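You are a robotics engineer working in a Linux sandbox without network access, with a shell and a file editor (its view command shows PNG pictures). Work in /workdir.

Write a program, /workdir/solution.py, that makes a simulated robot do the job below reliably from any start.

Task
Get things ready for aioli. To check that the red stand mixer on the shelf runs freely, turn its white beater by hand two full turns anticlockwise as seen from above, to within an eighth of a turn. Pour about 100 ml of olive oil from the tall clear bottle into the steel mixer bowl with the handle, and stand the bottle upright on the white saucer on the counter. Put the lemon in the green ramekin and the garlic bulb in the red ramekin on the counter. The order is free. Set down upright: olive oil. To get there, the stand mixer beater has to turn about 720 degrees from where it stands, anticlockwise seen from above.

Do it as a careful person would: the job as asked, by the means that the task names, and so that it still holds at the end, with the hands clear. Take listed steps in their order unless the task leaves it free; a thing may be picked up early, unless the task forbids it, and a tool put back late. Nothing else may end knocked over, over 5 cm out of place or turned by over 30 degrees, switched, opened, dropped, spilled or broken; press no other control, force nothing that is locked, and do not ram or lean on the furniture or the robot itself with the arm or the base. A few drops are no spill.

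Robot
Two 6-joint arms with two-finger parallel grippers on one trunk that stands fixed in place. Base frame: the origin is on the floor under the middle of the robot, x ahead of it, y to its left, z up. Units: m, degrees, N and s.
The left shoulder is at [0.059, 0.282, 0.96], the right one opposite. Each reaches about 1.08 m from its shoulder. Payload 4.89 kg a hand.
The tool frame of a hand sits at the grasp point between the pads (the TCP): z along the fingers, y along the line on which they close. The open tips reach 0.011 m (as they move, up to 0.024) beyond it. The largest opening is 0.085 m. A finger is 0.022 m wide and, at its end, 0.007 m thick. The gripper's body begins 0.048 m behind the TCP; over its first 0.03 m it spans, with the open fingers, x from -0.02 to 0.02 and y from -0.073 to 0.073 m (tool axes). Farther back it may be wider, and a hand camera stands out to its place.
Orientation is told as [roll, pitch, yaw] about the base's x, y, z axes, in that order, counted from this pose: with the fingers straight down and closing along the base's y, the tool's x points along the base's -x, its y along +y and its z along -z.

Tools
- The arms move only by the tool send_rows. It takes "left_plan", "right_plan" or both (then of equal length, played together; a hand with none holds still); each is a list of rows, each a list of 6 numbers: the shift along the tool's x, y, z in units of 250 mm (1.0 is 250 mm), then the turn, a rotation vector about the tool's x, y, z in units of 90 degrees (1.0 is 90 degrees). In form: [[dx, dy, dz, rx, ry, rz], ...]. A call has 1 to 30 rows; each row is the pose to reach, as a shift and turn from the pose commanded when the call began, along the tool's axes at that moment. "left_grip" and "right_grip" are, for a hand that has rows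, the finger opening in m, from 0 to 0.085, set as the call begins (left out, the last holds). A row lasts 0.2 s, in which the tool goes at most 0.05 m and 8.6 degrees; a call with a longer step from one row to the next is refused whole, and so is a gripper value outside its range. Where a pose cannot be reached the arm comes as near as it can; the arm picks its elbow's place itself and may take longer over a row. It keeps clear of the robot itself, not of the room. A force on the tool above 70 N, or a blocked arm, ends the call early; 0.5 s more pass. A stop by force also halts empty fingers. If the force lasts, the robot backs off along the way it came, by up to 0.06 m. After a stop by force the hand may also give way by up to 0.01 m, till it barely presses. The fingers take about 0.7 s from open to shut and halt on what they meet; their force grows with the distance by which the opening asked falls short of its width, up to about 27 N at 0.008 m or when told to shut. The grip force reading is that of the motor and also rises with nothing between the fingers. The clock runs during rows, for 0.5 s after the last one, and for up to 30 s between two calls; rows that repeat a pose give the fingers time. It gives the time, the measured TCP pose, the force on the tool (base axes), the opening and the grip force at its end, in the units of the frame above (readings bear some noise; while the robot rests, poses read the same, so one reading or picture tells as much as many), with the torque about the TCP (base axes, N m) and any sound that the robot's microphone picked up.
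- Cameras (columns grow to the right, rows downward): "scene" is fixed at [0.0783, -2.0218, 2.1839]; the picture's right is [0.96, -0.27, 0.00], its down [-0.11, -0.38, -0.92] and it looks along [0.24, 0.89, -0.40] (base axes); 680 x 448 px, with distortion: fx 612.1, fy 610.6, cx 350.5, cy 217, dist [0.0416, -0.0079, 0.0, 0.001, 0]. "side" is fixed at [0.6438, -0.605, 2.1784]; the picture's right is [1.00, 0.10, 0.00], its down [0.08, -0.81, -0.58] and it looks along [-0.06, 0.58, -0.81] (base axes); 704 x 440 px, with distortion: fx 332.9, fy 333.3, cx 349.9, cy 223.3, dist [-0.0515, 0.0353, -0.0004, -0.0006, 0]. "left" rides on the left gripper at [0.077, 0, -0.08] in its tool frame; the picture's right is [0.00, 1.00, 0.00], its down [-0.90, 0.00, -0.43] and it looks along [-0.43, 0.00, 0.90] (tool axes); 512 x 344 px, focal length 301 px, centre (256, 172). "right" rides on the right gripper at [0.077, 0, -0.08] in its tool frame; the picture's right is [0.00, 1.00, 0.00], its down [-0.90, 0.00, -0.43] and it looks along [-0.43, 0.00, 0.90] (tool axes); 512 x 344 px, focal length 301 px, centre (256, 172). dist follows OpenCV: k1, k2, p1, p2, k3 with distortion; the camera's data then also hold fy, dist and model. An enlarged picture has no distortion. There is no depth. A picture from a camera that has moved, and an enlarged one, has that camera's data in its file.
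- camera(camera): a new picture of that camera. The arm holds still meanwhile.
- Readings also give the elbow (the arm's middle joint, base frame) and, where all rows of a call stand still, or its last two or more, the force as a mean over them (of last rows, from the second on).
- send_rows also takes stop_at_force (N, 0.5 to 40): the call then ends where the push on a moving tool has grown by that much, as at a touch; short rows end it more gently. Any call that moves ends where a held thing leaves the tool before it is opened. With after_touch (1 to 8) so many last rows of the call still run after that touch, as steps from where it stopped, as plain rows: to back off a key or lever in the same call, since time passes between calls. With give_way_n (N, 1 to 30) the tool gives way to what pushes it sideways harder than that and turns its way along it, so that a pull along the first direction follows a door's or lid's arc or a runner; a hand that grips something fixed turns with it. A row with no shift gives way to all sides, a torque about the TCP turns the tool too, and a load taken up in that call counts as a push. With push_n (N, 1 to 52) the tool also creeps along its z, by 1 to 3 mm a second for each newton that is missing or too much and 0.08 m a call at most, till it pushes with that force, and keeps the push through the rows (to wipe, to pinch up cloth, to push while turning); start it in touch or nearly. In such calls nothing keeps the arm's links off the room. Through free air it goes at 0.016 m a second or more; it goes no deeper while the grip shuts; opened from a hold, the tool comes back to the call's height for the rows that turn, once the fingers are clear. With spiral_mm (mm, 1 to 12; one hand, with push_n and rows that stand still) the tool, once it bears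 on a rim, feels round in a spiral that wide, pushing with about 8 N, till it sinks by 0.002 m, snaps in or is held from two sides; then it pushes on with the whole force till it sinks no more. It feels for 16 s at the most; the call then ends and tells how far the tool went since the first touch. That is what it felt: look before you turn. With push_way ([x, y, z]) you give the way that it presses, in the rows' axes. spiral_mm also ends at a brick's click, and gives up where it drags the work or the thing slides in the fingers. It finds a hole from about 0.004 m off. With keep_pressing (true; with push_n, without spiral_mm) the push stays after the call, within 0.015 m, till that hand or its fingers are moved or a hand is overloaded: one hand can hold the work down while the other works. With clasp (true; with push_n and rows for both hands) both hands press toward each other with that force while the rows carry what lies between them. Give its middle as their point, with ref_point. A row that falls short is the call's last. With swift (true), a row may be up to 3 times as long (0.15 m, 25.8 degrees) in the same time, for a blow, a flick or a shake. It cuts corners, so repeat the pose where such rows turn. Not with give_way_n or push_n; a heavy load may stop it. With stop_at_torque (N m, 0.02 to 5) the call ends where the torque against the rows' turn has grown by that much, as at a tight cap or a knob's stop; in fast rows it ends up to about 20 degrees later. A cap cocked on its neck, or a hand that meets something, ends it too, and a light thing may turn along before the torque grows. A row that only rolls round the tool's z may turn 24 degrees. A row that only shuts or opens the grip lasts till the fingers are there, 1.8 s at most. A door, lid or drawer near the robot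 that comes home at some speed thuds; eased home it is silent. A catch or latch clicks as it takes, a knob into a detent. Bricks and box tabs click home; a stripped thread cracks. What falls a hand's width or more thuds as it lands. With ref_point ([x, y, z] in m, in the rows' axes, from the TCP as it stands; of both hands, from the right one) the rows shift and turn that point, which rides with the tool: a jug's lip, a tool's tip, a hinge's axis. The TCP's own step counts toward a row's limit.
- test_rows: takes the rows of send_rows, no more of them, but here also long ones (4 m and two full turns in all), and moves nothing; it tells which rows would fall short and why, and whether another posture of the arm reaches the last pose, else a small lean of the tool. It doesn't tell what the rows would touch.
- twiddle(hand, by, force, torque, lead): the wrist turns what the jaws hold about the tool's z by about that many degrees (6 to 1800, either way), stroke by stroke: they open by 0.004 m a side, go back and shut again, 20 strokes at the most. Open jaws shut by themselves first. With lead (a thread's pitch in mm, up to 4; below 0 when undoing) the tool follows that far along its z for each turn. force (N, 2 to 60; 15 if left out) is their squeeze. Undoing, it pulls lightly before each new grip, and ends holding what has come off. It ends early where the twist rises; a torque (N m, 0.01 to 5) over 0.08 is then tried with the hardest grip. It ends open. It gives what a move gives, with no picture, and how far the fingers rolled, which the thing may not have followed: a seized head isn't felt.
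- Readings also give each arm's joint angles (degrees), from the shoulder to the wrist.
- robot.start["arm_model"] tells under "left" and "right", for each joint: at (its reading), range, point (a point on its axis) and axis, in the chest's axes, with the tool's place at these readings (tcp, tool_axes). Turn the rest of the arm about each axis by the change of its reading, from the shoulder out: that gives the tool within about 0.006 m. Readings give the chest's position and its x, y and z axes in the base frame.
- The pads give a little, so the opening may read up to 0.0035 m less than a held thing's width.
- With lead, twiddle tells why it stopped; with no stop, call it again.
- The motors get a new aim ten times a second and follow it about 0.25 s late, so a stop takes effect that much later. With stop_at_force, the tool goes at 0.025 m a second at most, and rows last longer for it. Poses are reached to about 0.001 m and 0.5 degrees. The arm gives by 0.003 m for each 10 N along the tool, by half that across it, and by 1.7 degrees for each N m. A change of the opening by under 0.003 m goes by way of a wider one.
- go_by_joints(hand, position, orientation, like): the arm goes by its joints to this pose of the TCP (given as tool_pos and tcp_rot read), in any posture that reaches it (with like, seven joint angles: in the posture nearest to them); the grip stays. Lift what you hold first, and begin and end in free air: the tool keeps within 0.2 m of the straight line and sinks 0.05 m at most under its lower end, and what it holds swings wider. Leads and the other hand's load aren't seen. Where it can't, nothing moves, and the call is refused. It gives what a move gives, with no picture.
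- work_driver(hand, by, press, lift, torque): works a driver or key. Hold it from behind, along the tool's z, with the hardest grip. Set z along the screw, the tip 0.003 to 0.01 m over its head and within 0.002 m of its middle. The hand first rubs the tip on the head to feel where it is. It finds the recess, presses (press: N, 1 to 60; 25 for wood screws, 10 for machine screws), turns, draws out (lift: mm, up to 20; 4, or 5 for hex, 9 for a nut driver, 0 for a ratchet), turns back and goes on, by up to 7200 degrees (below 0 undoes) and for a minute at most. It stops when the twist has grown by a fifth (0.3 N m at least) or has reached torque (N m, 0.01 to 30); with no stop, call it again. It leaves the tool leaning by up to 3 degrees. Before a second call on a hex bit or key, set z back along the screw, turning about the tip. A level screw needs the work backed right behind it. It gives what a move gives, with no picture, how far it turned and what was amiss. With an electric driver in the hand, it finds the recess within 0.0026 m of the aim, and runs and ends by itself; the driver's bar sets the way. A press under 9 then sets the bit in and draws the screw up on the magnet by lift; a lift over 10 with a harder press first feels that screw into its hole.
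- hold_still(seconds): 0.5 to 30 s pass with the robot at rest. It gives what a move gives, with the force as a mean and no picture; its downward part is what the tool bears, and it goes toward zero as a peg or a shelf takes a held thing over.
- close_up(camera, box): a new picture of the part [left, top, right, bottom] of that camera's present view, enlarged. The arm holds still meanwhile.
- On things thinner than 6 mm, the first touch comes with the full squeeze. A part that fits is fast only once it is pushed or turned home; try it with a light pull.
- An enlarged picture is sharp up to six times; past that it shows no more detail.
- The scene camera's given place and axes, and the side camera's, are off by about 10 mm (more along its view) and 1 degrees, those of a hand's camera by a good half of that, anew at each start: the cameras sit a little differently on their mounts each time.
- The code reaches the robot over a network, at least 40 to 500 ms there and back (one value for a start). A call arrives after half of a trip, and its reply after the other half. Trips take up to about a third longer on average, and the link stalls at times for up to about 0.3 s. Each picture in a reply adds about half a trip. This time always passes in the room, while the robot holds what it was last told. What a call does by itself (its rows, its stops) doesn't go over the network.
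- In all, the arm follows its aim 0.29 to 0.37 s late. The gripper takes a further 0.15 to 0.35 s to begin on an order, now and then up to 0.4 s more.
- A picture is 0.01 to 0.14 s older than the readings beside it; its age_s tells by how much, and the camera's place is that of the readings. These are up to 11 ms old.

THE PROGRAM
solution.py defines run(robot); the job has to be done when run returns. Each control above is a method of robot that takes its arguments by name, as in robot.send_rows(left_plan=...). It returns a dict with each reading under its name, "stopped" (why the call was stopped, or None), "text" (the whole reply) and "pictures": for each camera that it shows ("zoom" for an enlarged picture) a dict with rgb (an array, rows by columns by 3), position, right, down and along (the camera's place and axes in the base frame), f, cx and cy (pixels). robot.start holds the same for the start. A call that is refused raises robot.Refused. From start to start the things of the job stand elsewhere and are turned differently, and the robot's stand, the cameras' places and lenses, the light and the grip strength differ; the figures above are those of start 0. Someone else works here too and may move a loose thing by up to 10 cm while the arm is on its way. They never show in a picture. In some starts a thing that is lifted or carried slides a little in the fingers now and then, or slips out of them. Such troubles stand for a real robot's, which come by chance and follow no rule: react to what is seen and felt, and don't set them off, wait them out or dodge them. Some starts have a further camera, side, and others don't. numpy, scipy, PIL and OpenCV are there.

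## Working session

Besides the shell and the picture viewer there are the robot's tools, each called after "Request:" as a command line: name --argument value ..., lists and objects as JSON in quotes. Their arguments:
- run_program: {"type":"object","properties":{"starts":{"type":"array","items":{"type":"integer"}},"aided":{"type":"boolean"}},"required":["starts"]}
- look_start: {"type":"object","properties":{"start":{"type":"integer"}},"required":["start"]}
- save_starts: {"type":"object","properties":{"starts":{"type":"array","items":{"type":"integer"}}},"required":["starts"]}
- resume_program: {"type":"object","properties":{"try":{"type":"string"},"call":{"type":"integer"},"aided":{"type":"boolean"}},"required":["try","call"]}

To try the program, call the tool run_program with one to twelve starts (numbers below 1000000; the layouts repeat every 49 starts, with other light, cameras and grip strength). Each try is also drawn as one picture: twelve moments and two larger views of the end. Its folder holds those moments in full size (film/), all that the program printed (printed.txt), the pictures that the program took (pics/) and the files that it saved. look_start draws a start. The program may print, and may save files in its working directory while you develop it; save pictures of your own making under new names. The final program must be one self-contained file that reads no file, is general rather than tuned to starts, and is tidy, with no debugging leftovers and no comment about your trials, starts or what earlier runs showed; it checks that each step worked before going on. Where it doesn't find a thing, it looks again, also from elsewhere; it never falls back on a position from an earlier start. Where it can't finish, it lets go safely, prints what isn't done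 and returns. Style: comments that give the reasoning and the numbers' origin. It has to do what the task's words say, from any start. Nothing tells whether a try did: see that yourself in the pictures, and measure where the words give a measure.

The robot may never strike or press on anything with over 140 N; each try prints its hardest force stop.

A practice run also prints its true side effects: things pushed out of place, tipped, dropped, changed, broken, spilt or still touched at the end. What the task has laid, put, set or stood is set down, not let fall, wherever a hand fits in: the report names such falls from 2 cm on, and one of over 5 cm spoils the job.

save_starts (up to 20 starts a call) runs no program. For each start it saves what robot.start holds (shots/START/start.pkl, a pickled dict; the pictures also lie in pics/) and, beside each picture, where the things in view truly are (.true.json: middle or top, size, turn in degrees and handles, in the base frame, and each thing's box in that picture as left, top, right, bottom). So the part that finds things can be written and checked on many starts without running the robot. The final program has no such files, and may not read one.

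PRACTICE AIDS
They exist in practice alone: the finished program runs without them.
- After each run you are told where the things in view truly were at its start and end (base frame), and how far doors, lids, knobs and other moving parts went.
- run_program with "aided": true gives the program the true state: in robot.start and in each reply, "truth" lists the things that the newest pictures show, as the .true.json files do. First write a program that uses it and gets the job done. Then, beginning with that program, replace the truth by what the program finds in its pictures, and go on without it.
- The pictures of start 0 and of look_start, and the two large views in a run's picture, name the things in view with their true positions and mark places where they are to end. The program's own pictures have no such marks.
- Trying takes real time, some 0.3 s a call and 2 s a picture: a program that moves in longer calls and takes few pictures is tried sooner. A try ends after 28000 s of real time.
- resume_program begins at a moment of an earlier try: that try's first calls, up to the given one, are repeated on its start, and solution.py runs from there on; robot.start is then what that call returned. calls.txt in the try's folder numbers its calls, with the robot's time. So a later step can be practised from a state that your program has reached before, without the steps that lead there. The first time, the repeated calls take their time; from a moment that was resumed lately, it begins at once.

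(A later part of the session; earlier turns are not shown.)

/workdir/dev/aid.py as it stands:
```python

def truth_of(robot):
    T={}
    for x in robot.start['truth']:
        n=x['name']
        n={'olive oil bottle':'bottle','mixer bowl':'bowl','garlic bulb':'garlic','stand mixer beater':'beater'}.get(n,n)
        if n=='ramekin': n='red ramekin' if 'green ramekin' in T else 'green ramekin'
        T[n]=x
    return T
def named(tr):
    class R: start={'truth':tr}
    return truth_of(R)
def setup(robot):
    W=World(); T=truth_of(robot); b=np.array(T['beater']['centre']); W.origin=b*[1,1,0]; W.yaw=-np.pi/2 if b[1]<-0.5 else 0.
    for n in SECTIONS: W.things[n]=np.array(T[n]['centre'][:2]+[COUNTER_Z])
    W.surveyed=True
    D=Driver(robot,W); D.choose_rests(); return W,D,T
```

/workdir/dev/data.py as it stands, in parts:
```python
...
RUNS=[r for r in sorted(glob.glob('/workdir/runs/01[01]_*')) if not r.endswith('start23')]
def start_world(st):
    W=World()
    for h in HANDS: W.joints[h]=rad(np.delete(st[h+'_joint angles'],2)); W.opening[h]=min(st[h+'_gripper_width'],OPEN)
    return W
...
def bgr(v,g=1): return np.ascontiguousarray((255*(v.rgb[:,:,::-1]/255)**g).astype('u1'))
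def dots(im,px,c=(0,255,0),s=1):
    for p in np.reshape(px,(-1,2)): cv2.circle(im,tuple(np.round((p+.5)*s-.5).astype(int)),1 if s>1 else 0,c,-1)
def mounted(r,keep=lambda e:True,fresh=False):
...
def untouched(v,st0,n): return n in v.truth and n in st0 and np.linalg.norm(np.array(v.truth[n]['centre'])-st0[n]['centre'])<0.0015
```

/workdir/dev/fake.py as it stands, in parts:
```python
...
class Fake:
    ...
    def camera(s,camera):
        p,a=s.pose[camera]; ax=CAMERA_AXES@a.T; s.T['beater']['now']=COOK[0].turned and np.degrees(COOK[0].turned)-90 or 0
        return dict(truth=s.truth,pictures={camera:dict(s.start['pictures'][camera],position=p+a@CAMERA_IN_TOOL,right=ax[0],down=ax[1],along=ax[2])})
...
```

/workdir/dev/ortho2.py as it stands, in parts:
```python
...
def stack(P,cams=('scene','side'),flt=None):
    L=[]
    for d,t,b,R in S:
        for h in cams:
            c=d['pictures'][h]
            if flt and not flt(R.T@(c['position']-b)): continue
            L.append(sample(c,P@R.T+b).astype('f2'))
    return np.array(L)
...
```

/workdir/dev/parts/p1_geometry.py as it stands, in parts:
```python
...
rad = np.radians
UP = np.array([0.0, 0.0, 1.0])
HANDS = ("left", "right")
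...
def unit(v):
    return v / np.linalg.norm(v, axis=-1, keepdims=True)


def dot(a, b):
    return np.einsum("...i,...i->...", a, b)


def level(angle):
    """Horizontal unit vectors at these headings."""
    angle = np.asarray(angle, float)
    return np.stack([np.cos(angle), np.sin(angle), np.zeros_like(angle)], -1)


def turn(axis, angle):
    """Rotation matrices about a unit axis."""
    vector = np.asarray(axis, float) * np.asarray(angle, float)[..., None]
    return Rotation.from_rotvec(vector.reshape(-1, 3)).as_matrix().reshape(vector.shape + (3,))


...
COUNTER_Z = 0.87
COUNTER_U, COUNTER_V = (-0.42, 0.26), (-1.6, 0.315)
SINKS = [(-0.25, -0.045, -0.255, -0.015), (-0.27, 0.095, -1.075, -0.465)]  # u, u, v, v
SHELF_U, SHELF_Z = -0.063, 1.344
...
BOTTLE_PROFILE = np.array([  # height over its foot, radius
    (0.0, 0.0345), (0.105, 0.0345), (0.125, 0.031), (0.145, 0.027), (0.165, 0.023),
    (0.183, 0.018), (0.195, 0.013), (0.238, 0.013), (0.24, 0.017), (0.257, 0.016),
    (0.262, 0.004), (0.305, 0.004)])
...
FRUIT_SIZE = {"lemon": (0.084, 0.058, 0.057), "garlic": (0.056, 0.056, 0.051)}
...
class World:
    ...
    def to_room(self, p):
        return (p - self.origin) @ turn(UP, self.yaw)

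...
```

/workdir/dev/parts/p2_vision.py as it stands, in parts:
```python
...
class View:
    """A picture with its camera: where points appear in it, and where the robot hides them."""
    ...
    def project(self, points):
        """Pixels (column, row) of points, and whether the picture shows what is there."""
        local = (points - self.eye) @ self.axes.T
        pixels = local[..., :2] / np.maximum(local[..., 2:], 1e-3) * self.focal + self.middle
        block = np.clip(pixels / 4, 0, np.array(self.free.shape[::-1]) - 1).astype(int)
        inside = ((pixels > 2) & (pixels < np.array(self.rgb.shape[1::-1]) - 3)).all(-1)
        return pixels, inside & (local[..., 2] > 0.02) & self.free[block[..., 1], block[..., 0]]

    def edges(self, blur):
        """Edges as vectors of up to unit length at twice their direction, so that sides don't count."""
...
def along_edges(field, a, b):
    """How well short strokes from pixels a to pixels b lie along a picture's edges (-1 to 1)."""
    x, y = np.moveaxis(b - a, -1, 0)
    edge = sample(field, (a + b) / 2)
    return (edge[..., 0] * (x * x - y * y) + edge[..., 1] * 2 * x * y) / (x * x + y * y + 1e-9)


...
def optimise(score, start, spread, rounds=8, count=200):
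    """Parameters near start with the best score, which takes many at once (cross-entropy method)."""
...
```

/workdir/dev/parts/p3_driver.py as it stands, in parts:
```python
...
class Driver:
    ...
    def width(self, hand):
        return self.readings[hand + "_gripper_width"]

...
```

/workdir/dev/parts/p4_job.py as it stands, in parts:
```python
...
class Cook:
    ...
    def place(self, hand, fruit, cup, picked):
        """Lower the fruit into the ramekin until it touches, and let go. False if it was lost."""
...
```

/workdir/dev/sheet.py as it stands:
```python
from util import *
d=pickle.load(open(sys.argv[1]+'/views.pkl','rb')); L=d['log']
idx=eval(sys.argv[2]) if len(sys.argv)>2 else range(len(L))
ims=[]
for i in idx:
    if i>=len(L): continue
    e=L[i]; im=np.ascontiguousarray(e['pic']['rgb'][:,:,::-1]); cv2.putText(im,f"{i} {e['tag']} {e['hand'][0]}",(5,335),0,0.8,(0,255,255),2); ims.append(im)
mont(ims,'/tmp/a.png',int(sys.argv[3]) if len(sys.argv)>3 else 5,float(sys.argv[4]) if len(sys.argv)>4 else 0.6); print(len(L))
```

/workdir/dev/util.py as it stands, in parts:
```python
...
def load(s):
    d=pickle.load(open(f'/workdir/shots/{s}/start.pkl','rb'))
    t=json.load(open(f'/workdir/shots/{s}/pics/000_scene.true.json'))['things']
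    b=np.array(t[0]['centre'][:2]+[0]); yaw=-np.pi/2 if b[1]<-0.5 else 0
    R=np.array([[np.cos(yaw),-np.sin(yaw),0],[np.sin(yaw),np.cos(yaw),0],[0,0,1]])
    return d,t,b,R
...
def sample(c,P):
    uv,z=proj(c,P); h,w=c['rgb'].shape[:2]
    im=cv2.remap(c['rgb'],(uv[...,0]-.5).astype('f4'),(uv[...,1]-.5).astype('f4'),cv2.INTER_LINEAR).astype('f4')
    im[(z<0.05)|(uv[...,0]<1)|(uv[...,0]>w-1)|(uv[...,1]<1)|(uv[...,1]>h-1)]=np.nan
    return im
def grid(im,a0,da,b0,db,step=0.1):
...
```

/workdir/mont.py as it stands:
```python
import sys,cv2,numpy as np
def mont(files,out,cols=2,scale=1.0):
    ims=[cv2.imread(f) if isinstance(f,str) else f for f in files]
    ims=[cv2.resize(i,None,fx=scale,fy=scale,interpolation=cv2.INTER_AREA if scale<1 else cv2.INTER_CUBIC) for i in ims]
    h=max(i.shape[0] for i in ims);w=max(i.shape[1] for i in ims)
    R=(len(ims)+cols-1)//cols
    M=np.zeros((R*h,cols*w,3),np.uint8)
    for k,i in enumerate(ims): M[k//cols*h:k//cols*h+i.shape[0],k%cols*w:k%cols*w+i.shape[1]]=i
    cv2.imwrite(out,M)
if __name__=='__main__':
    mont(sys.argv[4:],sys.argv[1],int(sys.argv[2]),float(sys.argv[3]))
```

View /tmp/a.png

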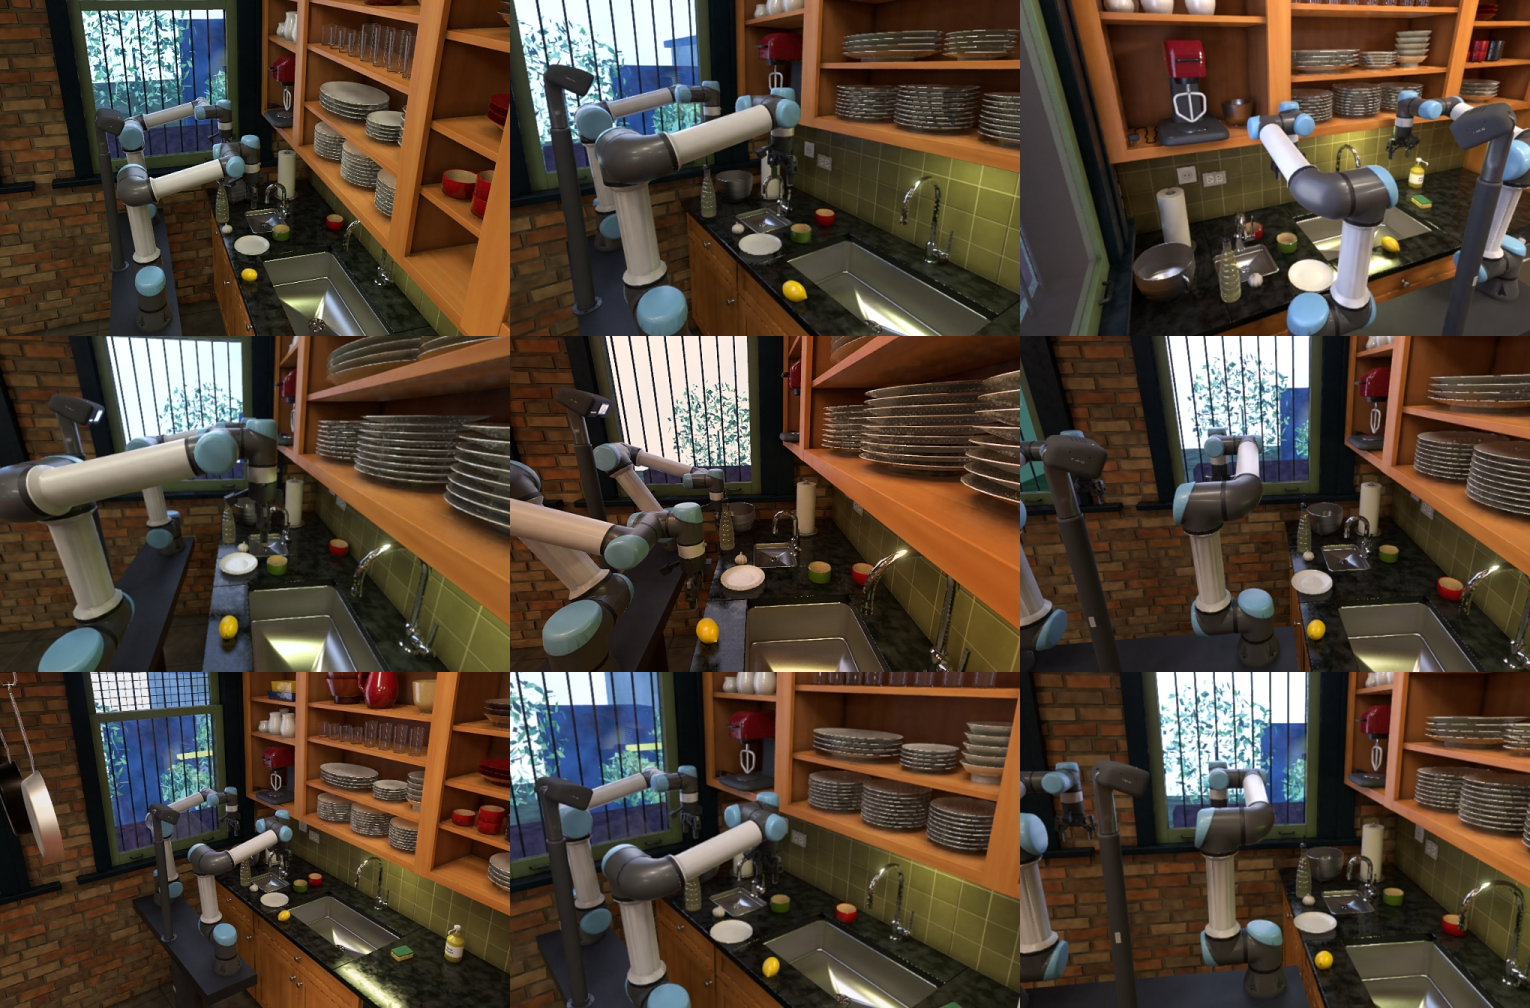

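```bash
cd /workdir/dev; python3 - <<'E'
from util import *
import warnings; warnings.simplefilter('ignore')
S=sorted(int(s) for s in os.listdir('../shots'))
D=[load(s) for s in S]
def plane(ax,val,a,b,cams=('scene',),res=0.005,sel=None):
    A,B=np.meshgrid(np.arange(a[0],a[1],res*np.sign(a[1]-a[0])),np.arange(b[0],b[1],res*np.sign(b[1]-b[0])))
    P=np.zeros(A.shape+(3,)); P[...,ax[0]]=val; P[...,ax[1]]=A; P[...,ax[2]]=B
    ims=[sample(d['pictures'][c],P@R.T+o) for s,(d,t,o,R) in zip(S,D) for c in cams if sel is None or s in sel]
    im=np.nan_to_num(np.nanmedian(ims,0)); im=(255*(im/255)**.7).astype('u1')[:,:,::-1]
    return grid(im,a[0],res*np.sign(a[1]-a[0]),b[0],res*np.sign(b[1]-b[0]),0.2)
ims=[plane((0,1,2),-0.063,(0.4,-2.0),(2.5,0.6)),plane((1,0,2),0.315,(-2.0,0.4),(2.5,0.6)),plane((2,1,0),0.87,(0.4,-2.0),(0.4,-1.0),('scene','side')),plane((0,1,2),-0.4,(0.4,-2.0),(1.2,0.0))]
mont(ims,'/tmp/a.png',2,1.6)
E
```

```text
(no output)
```

View /tmp/a.png

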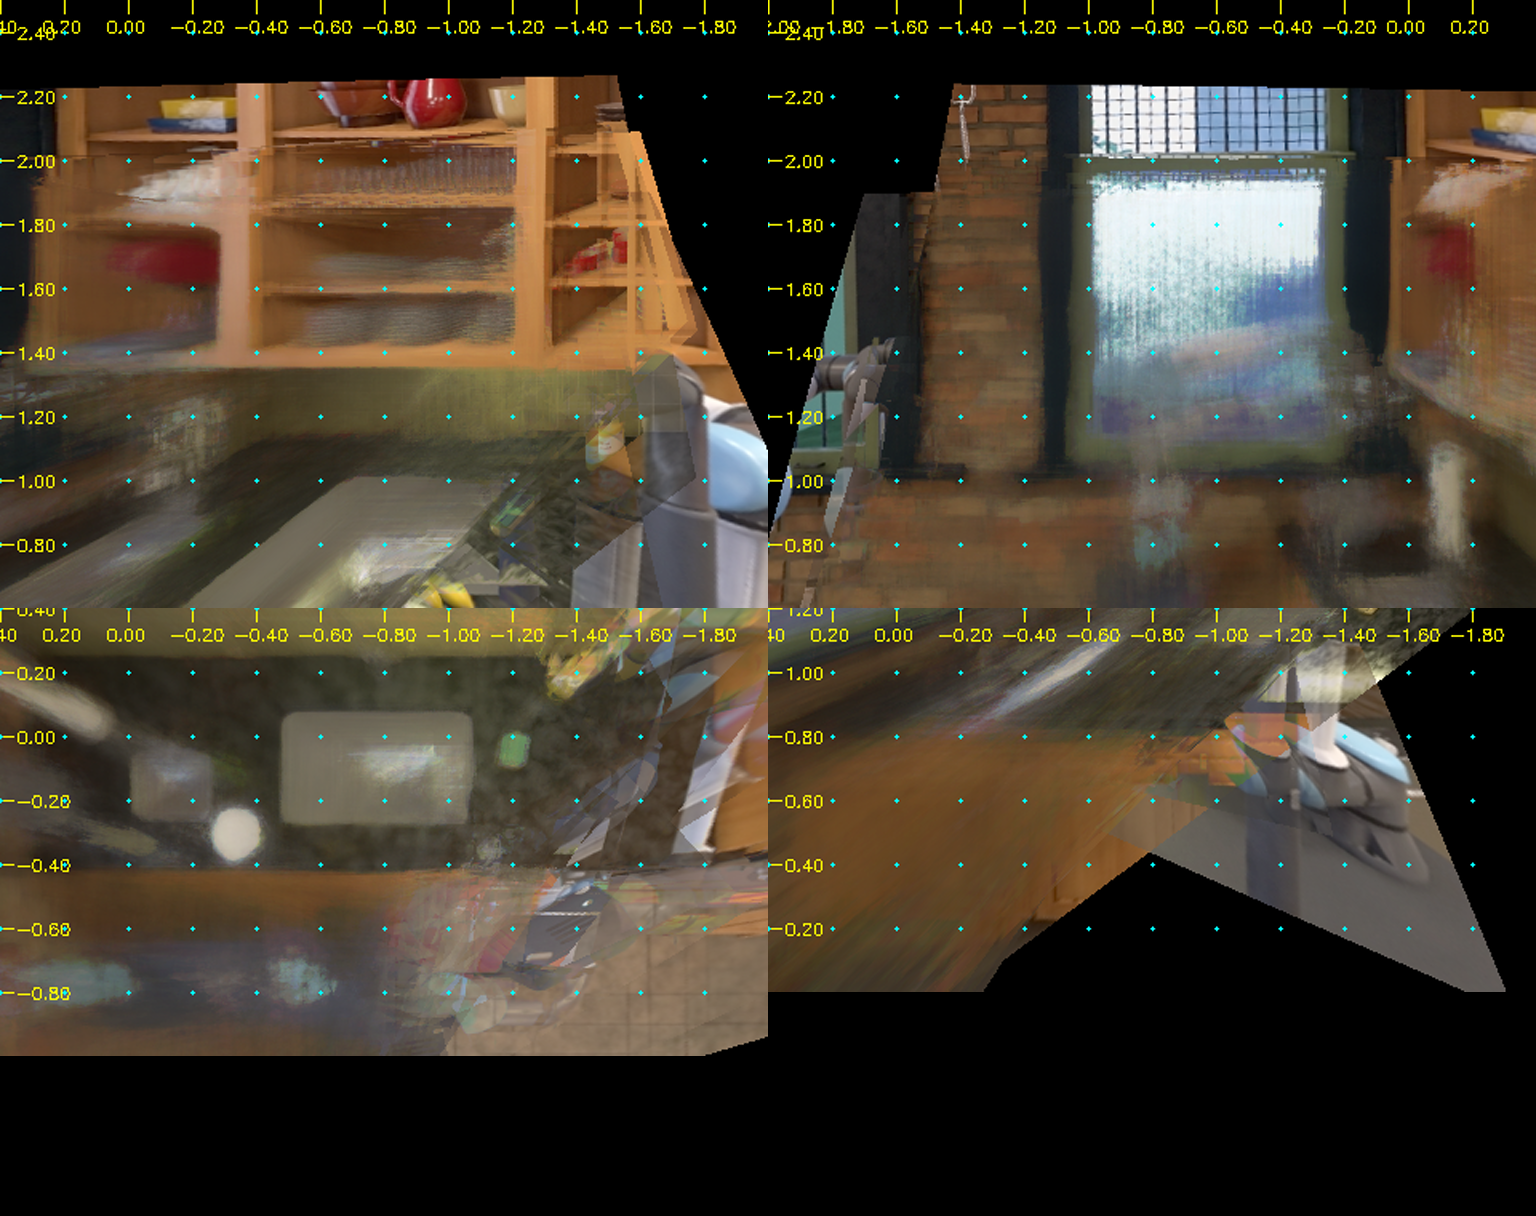

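```bash
cd /workdir/dev; cat >> parts/p2_vision.py <<'E'


# Flat faces of the furniture (u, u, v, v, z, z) with their usual colours. A later one covers an earlier.
ROOM_FACES = [
    ((-9, 9, -9, 9, 0, 0), (60, 48, 40)),  # floor
    ((-9, 9, 0.315, 0.315, 0, 3), (60, 40, 25)),  # brick wall
    ((-1.15, 0, 0.315, 0.315, 1.0, 3), (10, 14, 16)),  # window frame
    ((-1.04, -0.2, 0.315, 0.315, 1.06, 3), (45, 50, 30)),  # sash
    ((-0.98, -0.27, 0.315, 0.315, 1.13, 3), (150, 170, 190)),  # glass
    ((-0.39, -0.39, -3, 1, 0, 0.83), (100, 55, 20)),  # cabinets
    ((-0.42, -0.42, -3, 1, 0.83, COUNTER_Z), (25, 25, 20)),  # the counter's edge
    ((*COUNTER_U, -3, 1, COUNTER_Z, COUNTER_Z), (25, 25, 20)),
    *(((*sink, COUNTER_Z, COUNTER_Z), (90, 88, 75)) for sink in SINKS),
    ((0.26, 0.26, -3, 1, COUNTER_Z, SHELF_Z), (75, 70, 30)),  # tiles
    ((SHELF_U, 1, -3, 1, SHELF_Z, SHELF_Z), (75, 70, 30)),
    ((SHELF_U, SHELF_U, -3, 1, SHELF_Z, 3), (110, 65, 35)),  # open shelves
    *(((SHELF_U, SHELF_U, *bar), (170, 100, 50))  # their lowest board and posts
      for bar in ((-3, 1, SHELF_Z, 1.39), (-0.41, -0.283, SHELF_Z, 3), (-1.33, -1.21, SHELF_Z, 3)))]


def tones(rgb):
    """Colours as (brightness, redness, blueness): logarithms, to which exposure and colour cast only add."""
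    red, green, blue = np.moveaxis(np.log(np.asarray(rgb, np.float32) + 6), -1, 0)
    return np.stack([(red + green) / 2, red - green, blue - green], -1)


def faces_seen(stands, eye, rays):
    """For each of the robot's possible stands in the room (u, v, heading), the face that each ray meets."""
    rotations = turn(UP, stands[:, 2]).astype(np.float32)
    eyes = (rotations @ eye + stands * [1, 1, 0]).astype(np.float32).T[..., None]
    rays = np.moveaxis(rotations @ rays.T.astype(np.float32), 1, 0)
    nearest, face = np.full(rays.shape[1:], np.inf, np.float32), np.zeros(rays.shape[1:], int)
    for index, (box, _) in enumerate(ROOM_FACES):
        low, high = np.float32(box[::2]), np.float32(box[1::2])
        normal = np.argmin(high - low)
        with np.errstate(divide="ignore", invalid="ignore"):
            far = (low[normal] - eyes[normal]) / rays[normal]
            hit = (far > 0) & (far <= nearest)
            for axis in {0, 1, 2} - {normal}:
                at = eyes[axis] + far * rays[axis]
                hit &= (at > low[axis]) & (at < high[axis])
        nearest[hit], face[hit] = far[hit], index
    return face
E
python3 - <<'E'
exec(open('data.py').read())
import util,os
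S=sorted(int(s) for s in os.listdir('../shots'))
acc={}
for s in S:
    d,t,o,R=util.load(s); W=start_world(d); W.origin=o; W.yaw=np.arctan2(R[1,0],R[0,0])
    stand=np.array([[*W.to_room(np.zeros(3))[:2],-W.yaw]])
    for c in ('scene','side','left','right'):
        v=View(d['pictures'][c],W,c if c in HANDS else None)
        f=faces_seen(stand,v.eye,v.rays(4)[v.free])[0]
        h,w=v.free.shape; rgb=cv2.resize(v.rgb[:h*4,:w*4],(w,h),interpolation=cv2.INTER_AREA)[v.free]
        for i in np.unique(f):
            if (f==i).sum()>20: acc.setdefault((i,c[0]=='s' and c or 'hand'),[]).append(tones(rgb[f==i]).mean(0))
for k in sorted(acc):
    a=np.array(acc[k]); m=np.median(a,0); g=m[0]-m[1]/2
    print(k,len(a),m,a.std(0),(np.exp([g+m[1],g,g+m[2]])-6).round())
E
```

```text
(np.int64(0), 'hand') 42 [ 4.192  0.128 -0.195] [0.185 0.019 0.023] [65. 56. 45.]
(np.int64(0), 'scene') 32 [ 3.363  0.139 -0.187] [0.23  0.069 0.111] [25. 21. 16.]
(np.int64(0), 'side') 50 [ 3.862  0.124 -0.168] [0.206 0.05  0.061] [45. 39. 32.]
(np.int64(1), 'hand') 71 [ 3.804  0.258 -0.36 ] [0.271 0.108 0.134] [45. 33. 22.]
(np.int64(1), 'scene') 53 [ 3.736  0.287 -0.395] [0.161 0.082 0.094] [42. 30. 18.]
(np.int64(1), 'side') 53 [ 3.901  0.278 -0.393] [0.33  0.142 0.173] [51. 37. 23.]
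(np.int64(2), 'hand') 31 [ 2.714 -0.206  0.066] [0.164 0.038 0.024] [ 8. 11. 12.]
(np.int64(2), 'scene') 53 [ 2.919 -0.119  0.013] [0.231 0.057 0.073] [11. 14. 14.]
(np.int64(2), 'side') 53 [ 2.814 -0.158 -0.001] [0.166 0.068 0.04 ] [ 9. 12. 12.]
(np.int64(3), 'scene') 53 [ 4.056 -0.086 -0.212] [0.272 0.046 0.088] [49. 54. 43.]
(np.int64(3), 'side') 53 [ 3.975 -0.086 -0.357] [0.377 0.044 0.107] [45. 50. 33.]
(np.int64(4), 'scene') 53 [ 4.987 -0.138  0.076] [0.277 0.068 0.06 ] [131. 151. 163.]
(np.int64(4), 'side') 53 [ 4.357 -0.261  0.177] [0.336 0.129 0.082] [ 62.  83. 100.]
(np.int64(5), 'hand') 8 [ 4.475  0.499 -0.724] [0.296 0.023 0.043] [107.  62.  27.]
(np.int64(5), 'scene') 42 [ 4.064  0.497 -0.759] [0.156 0.087 0.14 ] [69. 39. 15.]
(np.int64(5), 'side') 47 [ 4.231  0.453 -0.62 ] [0.15  0.078 0.125] [80. 49. 24.]
(np.int64(6), 'hand') 5 [ 3.747  0.323 -0.501] [0.256 0.063 0.089] [44. 30. 16.]
(np.int64(6), 'scene') 41 [ 3.785  0.384 -0.468] [0.342 0.179 0.257] [47. 30. 17.]
(np.int64(6), 'side') 35 [ 4.085  0.411 -0.501] [0.361 0.138 0.203] [67. 42. 23.]
(np.int64(7), 'hand') 103 [ 3.868  0.083 -0.209] [0.197 0.038 0.077] [44. 40. 31.]
(np.int64(7), 'scene') 53 [ 3.657  0.098 -0.322] [0.113 0.038 0.042] [35. 31. 21.]
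(np.int64(7), 'side') 53 [ 3.721  0.091 -0.29 ] [0.109 0.049 0.046] [37. 33. 24.]
(np.int64(8), 'hand') 95 [ 4.419  0.099 -0.135] [0.233 0.048 0.056] [81. 73. 63.]
(np.int64(8), 'scene') 53 [ 4.178  0.077 -0.145] [0.141 0.034 0.055] [62. 57. 48.]
(np.int64(8), 'side') 47 [ 4.368  0.089 -0.119] [0.102 0.051 0.062] [77. 69. 61.]
(np.int64(9), 'hand') 76 [ 4.676  0.05  -0.244] [0.137 0.033 0.027] [104.  99.  76.]
(np.int64(9), 'scene') 53 [ 4.278  0.059 -0.216] [0.145 0.032 0.028] [68. 64. 50.]
(np.int64(9), 'side') 53 [ 4.757  0.045 -0.207] [0.162 0.033 0.028] [113. 108.  87.]
(np.int64(10), 'hand') 63 [ 3.894  0.112 -0.431] [0.292 0.047 0.118] [46. 40. 24.]
(np.int64(10), 'scene') 53 [ 4.184  0.11  -0.568] [0.193 0.069 0.054] [63. 56. 29.]
(np.int64(10), 'side') 27 [ 4.28   0.14  -0.617] [0.17  0.068 0.038] [71. 61. 30.]
(np.int64(12), 'scene') 53 [ 4.089  0.423 -0.435] [0.177 0.053 0.063] [68. 42. 25.]
(np.int64(12), 'side') 53 [ 4.387  0.42  -0.46 ] [0.206 0.066 0.059] [93. 59. 35.]
(np.int64(13), 'scene') 53 [ 4.592  0.392 -0.633] [0.211 0.093 0.069] [114.  75.  37.]
(np.int64(13), 'side') 53 [ 4.566  0.384 -0.632] [0.248 0.088 0.116] [111.  73.  36.]
(np.int64(14), 'scene') 53 [ 4.646  0.459 -0.426] [0.208 0.056 0.143] [125.  77.  48.]
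(np.int64(14), 'side') 53 [ 4.779  0.468 -0.592] [0.089 0.036 0.089] [144.  88.  46.]
(np.int64(15), 'scene') 23 [ 4.594  0.451 -0.658] [0.427 0.093 0.106] [118.  73.  35.]
(np.int64(15), 'side') 14 [ 4.821  0.524 -0.77 ] [0.121 0.051 0.058] [155.  89.  38.]
```

```bash
cd /workdir/dev; python3 - <<'E'
s=open('parts/p2_vision.py').read()
a=s.index('ROOM_FACES = ['); b=s.index('def tones')
s=s[:a]+'''ROOM_FACES = [
    ((-9, 9, -9, 9, 0, 0), (45, 39, 32)),  # floor
    ((-9, 9, 0.315, 0.315, 0, 3), (46, 33, 21)),  # brick wall
    ((-1.15, 0, 0.315, 0.315, 1.0, 3), (9, 12, 12)),  # window frame
    ((-1.04, -0.2, 0.315, 0.315, 1.06, 3), (47, 52, 38)),  # sash
    ((-0.98, -0.27, 0.315, 0.315, 1.13, 3), (110, 130, 145)),  # glass
    ((-0.39, -0.39, -3, 1, 0, COUNTER_Z), (78, 46, 20)),  # cabinets
    ((*COUNTER_U, -3, 1, COUNTER_Z, COUNTER_Z), (30, 27, 20)),
    *(((*sink, COUNTER_Z, COUNTER_Z), (85, 80, 66)) for sink in SINKS),
    ((0.26, 0.26, -3, 1, COUNTER_Z, 3), (65, 57, 29)),  # tiles
    ((SHELF_U, SHELF_U, -3, 1, SHELF_Z, 3), (78, 49, 28)),  # open shelves
    *(((SHELF_U, SHELF_U, *bar), (130, 80, 40))  # their lowest board and their posts
      for bar in ((-3, 1, SHELF_Z, 1.39), (-0.41, -0.283, SHELF_Z, 3), (-1.33, -1.21, SHELF_Z, 3)))]


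'''+s[b:]+'''

def find_room(views):
    """The robot's stand in the room (u, v, heading) from which the furniture looks as in the pictures."""
    rng = np.random.default_rng(0)
    weight = np.float32([1, 3, 2])  # shade changes the brightness far more than the hue
    expected = tones([colour for _, colour in ROOM_FACES]) * weight
    probes = []
    for view in views:
        small = cv2.resize(view.rgb, view.free.shape[::-1], interpolation=cv2.INTER_AREA)
        order = rng.permutation(view.free.sum())
        probes.append((view.eye, view.rays(4)[view.free][order], tones(small[view.free][order]) * weight))

    def score(stands, count):
        total = 0
        for eye, rays, seen in probes:
            misfit = seen[:count] - expected[faces_seen(stands, eye, rays[:count])]
            misfit -= misfit.mean(1, keepdims=True)
            total -= np.log(1 + dot(misfit, misfit) / 0.5).mean(1)  # forgiving: much is not in the model
        return total

    # Anywhere on the floor from which the counter can be reached, facing any way.
    stands = rng.uniform([-1.3, -1.3, -np.pi], [-0.5, 0.2, np.pi], (8000, 3))
    scores = np.concatenate([score(part, 400) for part in np.split(stands, 40)])
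    rough = np.array([optimise(lambda s: score(s, 400), stand, [0.08, 0.08, 0.08], 5, 100)
                      for stand in stands[np.argsort(scores)[-6:]]])
    best = rough[np.argmax(score(rough, 4000))]
    return optimise(lambda s: score(s, 4000), best, [0.03, 0.03, 0.025], 6, 100)
'''
open('parts/p2_vision.py','w').write(s)
E
cat > /tmp/room.py <<'E'
exec(open('data.py').read())
import util,os
S=sorted(int(s) for s in os.listdir('../shots'))
E=[]
for s in S[int(sys.argv[1])::2]:
    d,t,o,R=util.load(s); W=start_world(d); W.origin=o; W.yaw=np.arctan2(R[1,0],R[0,0])
    stand=np.array([*W.to_room(np.zeros(3))[:2],-W.yaw]); t0=time.time()
    e=find_room([View(d['pictures'][c],W,c if c in HANDS else None) for c in sys.argv[2].split(',')])-stand
    E.append(e*[1000,1000,57.3])
    if np.abs(E[-1]/[40,40,2.5]).max()>1: print(s,E[-1].round(1),round(time.time()-t0,1))
print(np.mean(E,0),np.std(E,0),time.time()-t0)
E
export OMP_NUM_THREADS=1 OPENBLAS_NUM_THREADS=1; python3 - 0 scene,left,right < /tmp/room.py & python3 - 1 scene,left,right < /tmp/room.py; wait
```

```text
27 [-18.8 -19.7   3.2] 3.2
37 [14.8 43.7 -0.9] 2.8
43 [37.  53.5 -2.6] 3.0
[1.375 6.606 0.183] [ 9.881 19.506  1.073] 2.763157844543457
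[ 2.16  11.939  0.015] [10.404 13.754  0.949] 2.7894721031188965
```

```bash
cd /workdir/dev; cat > /tmp/room2.py <<'E'
exec(open('data.py').read())
E=[]
for r in RUNS[int(sys.argv[1])::2]:
    W,V,st=mounted(r,lambda e:e['tag'] in('survey',)); V=[v for v in V if v.tag in ('start','survey')]
    stand=np.array([*W.to_room(np.zeros(3))[:2],-W.yaw]); t0=time.time()
    s=find_room(V+[View(st['pictures']['scene'],start_world(st))])
    o=-turn(UP,-s[2])@(s*[1,1,0])
    E.append(np.append(W.to_room(o)[:2],s[2]-stand[2])*[1000,1000,57.3])
    print(r[-8:],len(V),E[-1].round(1),round(time.time()-t0,1))
E
export OMP_NUM_THREADS=1 OPENBLAS_NUM_THREADS=1; python3 - 0 < /tmp/room2.py & python3 - 1 < /tmp/room2.py; wait; python3 sheet.py ../runs/011_start2 "range(0,30)" 6 0.5
```

```text
0_start1 7 [ 0.2 -1.8  0.7] 8.7
0_start9 8 [0.3 1.5 0.4] 10.4
_start18 8 [-2.   7.3  0.1] 11.0
1_start3 6 [-4.   2.1  0. ] 9.0
_start44 6 [0.4 5.  0.3] 10.1
_start58 8 [0.2 3.  0.3] 12.2
1_start8 8 [-1.7 -2.6  0.2] 13.1
_start35 10 [-2.1  5.6 -0.2] 13.8
_start11 7 [-2.5  6.2 -0.1] 8.8
1_start2 9 [-5.1  1.   0.2] 11.1
1_start4 8 [-4.5  0.4  0.1] 12.4
1_start5 8 [-6.2 -1.8 -0.2] 13.6
1_start7 6 [14.5 -3.1  0.9] 11.1
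_start84 8 [-5.8  1.4 -0.1] 13.8
45
```

View /tmp/a.png

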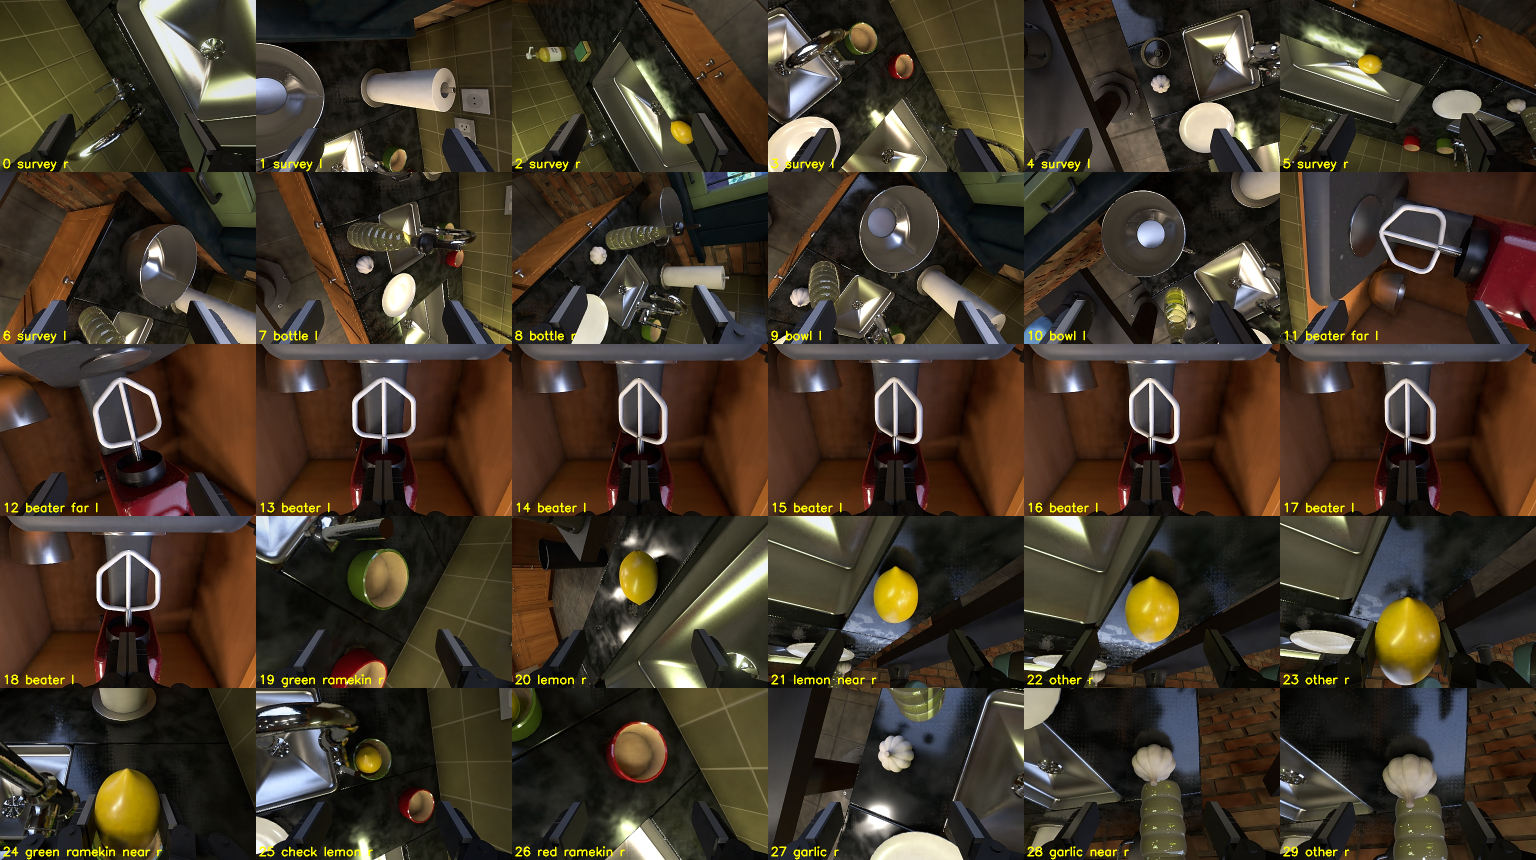

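```bash
cd /workdir/dev; python3 - <<'E'
exec(open('data.py').read())
import util,os
sz={}
for s in sorted(int(s) for s in os.listdir('../shots')):
    d,t,o,R=util.load(s)
    for n,x in named(t).items(): sz.setdefault(n,set()).add((tuple(np.round(x.get('size',[0]),3)),round(x['centre'][2],3)))
for n in sz: print(n,sorted(sz[n])[:4],len(sz[n]))
ims=[]
for r in RUNS[3:9]:
    W,V,st=mounted(r,lambda e:e['tag'] in('survey','bottle','bottle near'))
    for v in [v for v in V if v.tag=='bottle'][:1]+[v for v in V if v.tag=='bottle near'][:1]: ims.append(bgr(v))
mont(ims,'/tmp/a.png',4,0.9)
E
```

```text
beater [((np.int64(0),), 1.526)] 1
bottle [((np.float64(0.069), np.float64(0.069), np.float64(0.305)), 1.022)] 1
bowl [((np.float64(0.237), np.float64(0.2), np.float64(0.15)), 0.945), ((np.float64(0.237), np.float64(0.2), np.float64(0.15)), 0.951)] 2
saucer [((np.float64(0.176), np.float64(0.176), np.float64(0.025)), 0.882)] 1
lemon [((np.float64(0.084), np.float64(0.058), np.float64(0.057)), 0.898)] 1
green ramekin [((np.float64(0.092), np.float64(0.092), np.float64(0.052)), 0.896)] 1
garlic [((np.float64(0.056), np.float64(0.056), np.float64(0.051)), 0.896)] 1
red ramekin [((np.float64(0.092), np.float64(0.092), np.float64(0.052)), 0.896)] 1
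drinking water tap spout [((np.int64(0),), 1.039)] 1
mixer plug [((np.float64(0.036), np.float64(0.04), np.float64(0.043)), 1.416)] 1
drinking water tap lever [((np.int64(0),), 0.939)] 1
dinner plate [((np.float64(0.25), np.float64(0.25), np.float64(0.028)), 1.452), ((np.float64(0.25), np.float64(0.25), np.float64(0.028)), 1.466)] 2
paper towel roll [((np.float64(0.106), np.float64(0.101), np.float64(0.275)), 1.019)] 1
mixer tap spout [((np.int64(0),), 1.14)] 1
salad plate [((np.float64(0.236), np.float64(0.236), np.float64(0.028)), 1.452), ((np.float64(0.236), np.float64(0.236), np.float64(0.028)), 1.466)] 2
soup plate [((np.float64(0.22), np.float64(0.22), np.float64(0.03)), 1.41)] 1
corner cupboard drawer [((np.int64(0),), 0.717)] 1
```

View /tmp/a.png

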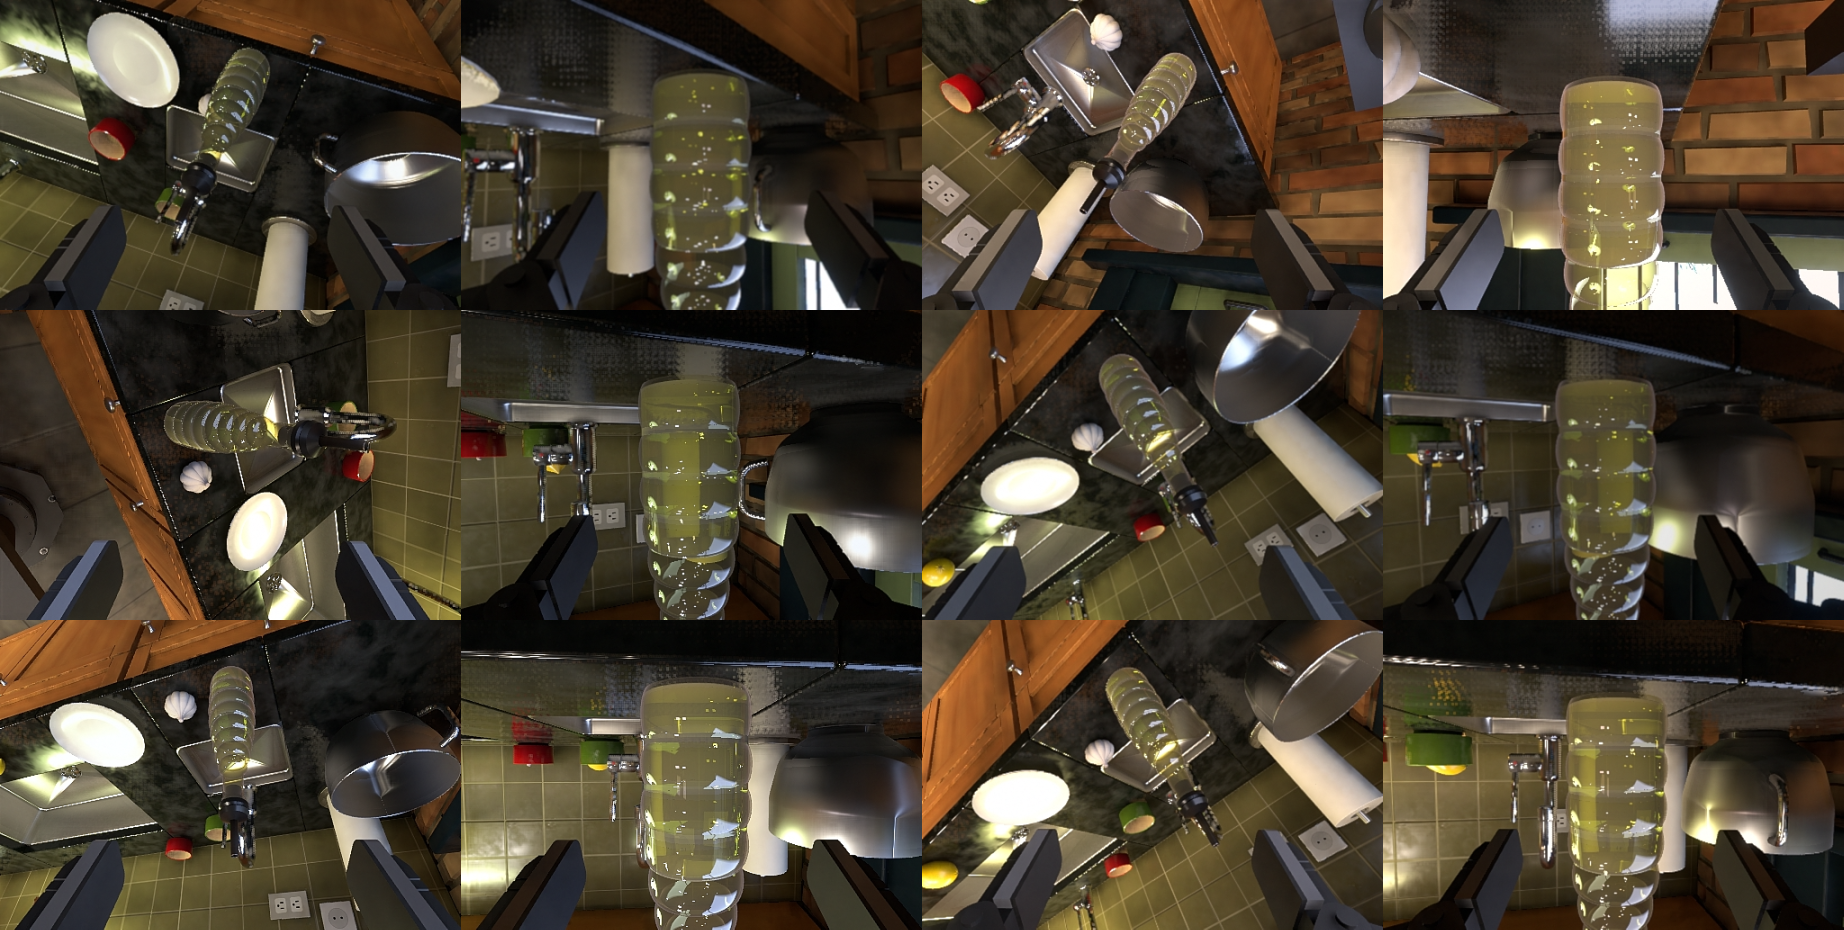

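```bash
cd /workdir/dev; python3 - <<'E'
s=open('parts/p2_vision.py').read()
s=s.replace('''def find_room(views):
    """The robot's stand in the room (u, v, heading) from which the furniture looks as in the pictures."""''','''def find_room(views, near=None):
    """The robot's stand in the room (u, v, heading) from which the furniture looks as in the pictures."""''')
a=s.index("    # Anywhere on the floor from which")
s=s[:a]+'''    if near is None:
        # Anywhere on the floor from which the counter can be reached, facing any way.
        stands = rng.uniform([-1.3, -1.3, -np.pi], [-0.5, 0.2, np.pi], (8000, 3))
        scores = np.concatenate([score(part, 400) for part in np.split(stands, 40)])
        rough = np.array([optimise(lambda s: score(s, 400), stand, [0.08, 0.08, 0.08], 5, 100)
                          for stand in stands[np.argsort(scores)[-6:]]])
        near = rough[np.argmax(score(rough, 4000))]
    return optimise(lambda s: score(s, 4000), near, [0.03, 0.03, 0.025], 7, 100)


# A thing's looks are curves, each a function of the places tried (x, y, z of its foot, heading)
# and of the camera's place. Points that are NaN do not show from there.
def ring(height, radius, arc=180):
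    """A level circle, or the part of it within so many degrees of the side that faces the camera."""
    def curve(at, eye):
        facing = np.arctan2(eye[1] - at[:, 1:2], eye[0] - at[:, :1])
        return at[:, None, :3] + height * UP + radius * level(facing + rad(np.linspace(-arc, arc, arc // 5 + 1)))
    return curve


def flank(profile, side, share=1.0):
    """One side of a round body's outline, or a line at that share of its width."""
    height = np.linspace(profile[0][0], profile[-1][0], 17)
    radius = np.interp(height, *np.transpose(profile))

    def curve(at, eye):
        x, y, z = (eye - at[:, :3]).T[..., None]
        with np.errstate(invalid="ignore"):  # where the line of sight is a tangent
            aside = np.arccos((radius + np.gradient(radius, height) * (z - height)) / np.hypot(x, y))
        return at[:, None, :3] + height[:, None] * UP + share * radius[:, None] * level(np.arctan2(y, x) + side * aside)
    return curve


def oval(height, half_axes, share=1.0):
    """The outline of an ellipsoid that lies along its heading: that of a unit ball, stretched."""
    def curve(at, eye):
        stretch, centre = turn(UP, at[:, 3]) * half_axes, at[:, :3] + height * UP
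        sight = np.linalg.solve(stretch, (eye - centre)[..., None])[:, None, :, 0]
        squared, across = dot(sight, sight)[..., None], unit(np.cross(sight, [0.01, 1, 0]))
        around = np.linspace(0, 2 * np.pi, 37)[:, None]
        circle = np.cos(around) * across + np.sin(around) * np.cross(unit(sight), across)
        return centre[:, None] + share * (sight / squared + np.sqrt(1 - 1 / squared) * circle) @ np.swapaxes(stretch, 1, 2)
    return curve
'''
open('parts/p2_vision.py','w').write(s)
E
cat > things_data.py <<'E'
exec(open('data.py').read())
def truth_at(v,n):
    t=v.truth[n]; return np.array([[*t['centre'][:2],COUNTER_Z,rad(t.get('yaw',0))]])
def all_runs(keep=lambda e:True,runs=RUNS):
    for r in runs:
        W,V,st=mounted(r,keep); T0={}
        for v in V:
            for n in v.truth: T0.setdefault(n,v.truth[n])
        if r.endswith(('011_start5','011_start18','011_start84')): V=[v for v in V if v.index<next(w.index for w in V+[V[-1]] if w.tag=='check lemon' or w is V[-1])]
        for v in V: v.truth={**T0,**v.truth}
        yield r,W,V,st,T0
E
python3 - <<'E'
exec(open('things_data.py').read())
# radial profile of edge strength around the true outlines, and tones
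BP=BOTTLE_PROFILE[:7]
acc={}
tests={}
for dr in np.arange(-0.012,0.0061,0.001):
    tests['saucer',round(dr,3)]=ring(0.025,0.088+dr)
    tests['bowl',round(dr,3)]=ring(0.15,0.1+dr)
    tests['green ramekin',round(dr,3)]=ring(0.052,0.046+dr)
    tests['red ramekin',round(dr,3)]=ring(0.052,0.046+dr)
    tests['lemon',round(dr,3)]=oval(0.0285,np.array([0.038,0.029,0.0285])+dr)
    tests['garlic',round(dr,3)]=oval(0.021,np.array([0.028,0.028,0.021])+dr)
    tests['bottle',round(dr,3)]=flank(BP+[0,dr],1)
for r,W,V,st,T0 in all_runs():
    for v in V:
        for (n,dr),c in tests.items():
            if not v.tag.startswith(n) or not untouched(v,T0,n): continue
            P=c(truth_at(v,n),v.eye); px,ok=v.project(np.nan_to_num(P)); ok=ok[:,1:]&ok[:,:-1]
            if ok.sum()>8: acc.setdefault(n,{}).setdefault(dr,[]).append(along_edges(v.edges(0),px[:,:-1],px[:,1:])[ok].mean())
print(' '*14,np.arange(-12,7))
for n in acc: print(f'{n:14}',np.array([100*np.mean(a) for a in acc[n].values()]).round().astype(int),len(acc[n][0]))
E
```

```text
               [-12 -11 -10  -9  -8  -7  -6  -5  -4  -3  -2  -1   0   1   2   3   4   5   6]
bottle         [-4 -1  2  5  9 13 17 23 30 37 46 54 60 62 55 44 33 22 13] 50
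bowl           [23 22 21 20 19 18 17 16 16 16 16 16 17 17 18 18 19 20 21] 39
green ramekin  [ 2  2  3  6 11 18 27 43 62 68 67 63 72 67 41 25 14  8  5] 24
lemon          [11 14 16 17 18 18 19 23 30 39 49 56 59 58 52 43 32 22 14] 28
red ramekin    [ 5  5  5  7  8 15 30 48 71 77 74 70 78 77 57 37 24 15 10] 19
garlic         [-3 -3 -3 -2 -1  2  8 15 23 27 28 26 25 25 24 20 17 14 10] 22
saucer         [ 4  4  5  7 10 16 26 36 47 58 68 76 80 78 70 59 47 35 25] 11
```

```bash
cd /workdir/dev; python3 - <<'E'
exec(open('things_data.py').read())
ims=[]
def crop(v,curves,at,s=3,half=75):
    im=cv2.resize(bgr(v,.8),None,fx=s,fy=s,interpolation=cv2.INTER_CUBIC); P=[v.project(np.nan_to_num(c(at,v.eye)))[0] for c in curves]
    for p in P: dots(im,p,(255,0,255),s)
    c=(P[0][0].mean(0)*s).astype(int)+400; im=cv2.copyMakeBorder(im,400,400,400,400,0); return cv2.resize(im[c[1]-half*s:c[1]+half*s,c[0]-half*s:c[0]+half*s],(300,300),interpolation=cv2.INTER_AREA)
k=0
for r,W,V,st,T0 in all_runs(runs=RUNS[3:9]):
    if k==0: print(T0['bowl'],T0['lemon'],T0['garlic'])
    k+=1
    for n,curves,half in(('lemon',[oval(0.0285,np.array([0.038,0.029,0.0285]))],75),('garlic',[oval(0.021,np.array([0.028,0.028,0.021]))],70),('green ramekin',[ring(0.052,0.046),ring(0,0.046,90)],75),('bowl',[ring(.15,.1)],120)):
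        vs=[v for v in V if v.tag.startswith(n) and untouched(v,T0,n)]
        if not vs: ims.append(np.zeros((300,300,3),'u1')); continue
        v=vs[k%len(vs) if n in FRUIT_SIZE else 0]; at=truth_at(v,n)
        if n=='bowl': at[0,:3]-=0.0185*level(at[0,3])
        ims.append(crop(v,curves,at,half=half))
mont([ims[j*4+i] for i in range(4) for j in range(6)],'/tmp/a.png',6)
E
```

```text
{'name': 'mixer bowl', 'centre': [0.518, 0.464, 0.945], 'size': [0.237, 0.2, 0.15], 'yaw': -97.0, 'tilt': 0, 'foot_top_z': [0.87, 1.02], 'handles': [[0.505, 0.353, 0.97]]} {'name': 'lemon', 'centre': [0.489, -0.365, 0.898], 'size': [0.084, 0.058, 0.057], 'yaw': 2.0, 'tilt': 0, 'foot_top_z': [0.87, 0.927]} {'name': 'garlic bulb', 'centre': [0.56, 0.172, 0.896], 'size': [0.056, 0.056, 0.051], 'yaw': 179.0, 'tilt': 0, 'foot_top_z': [0.87, 0.921]}
```

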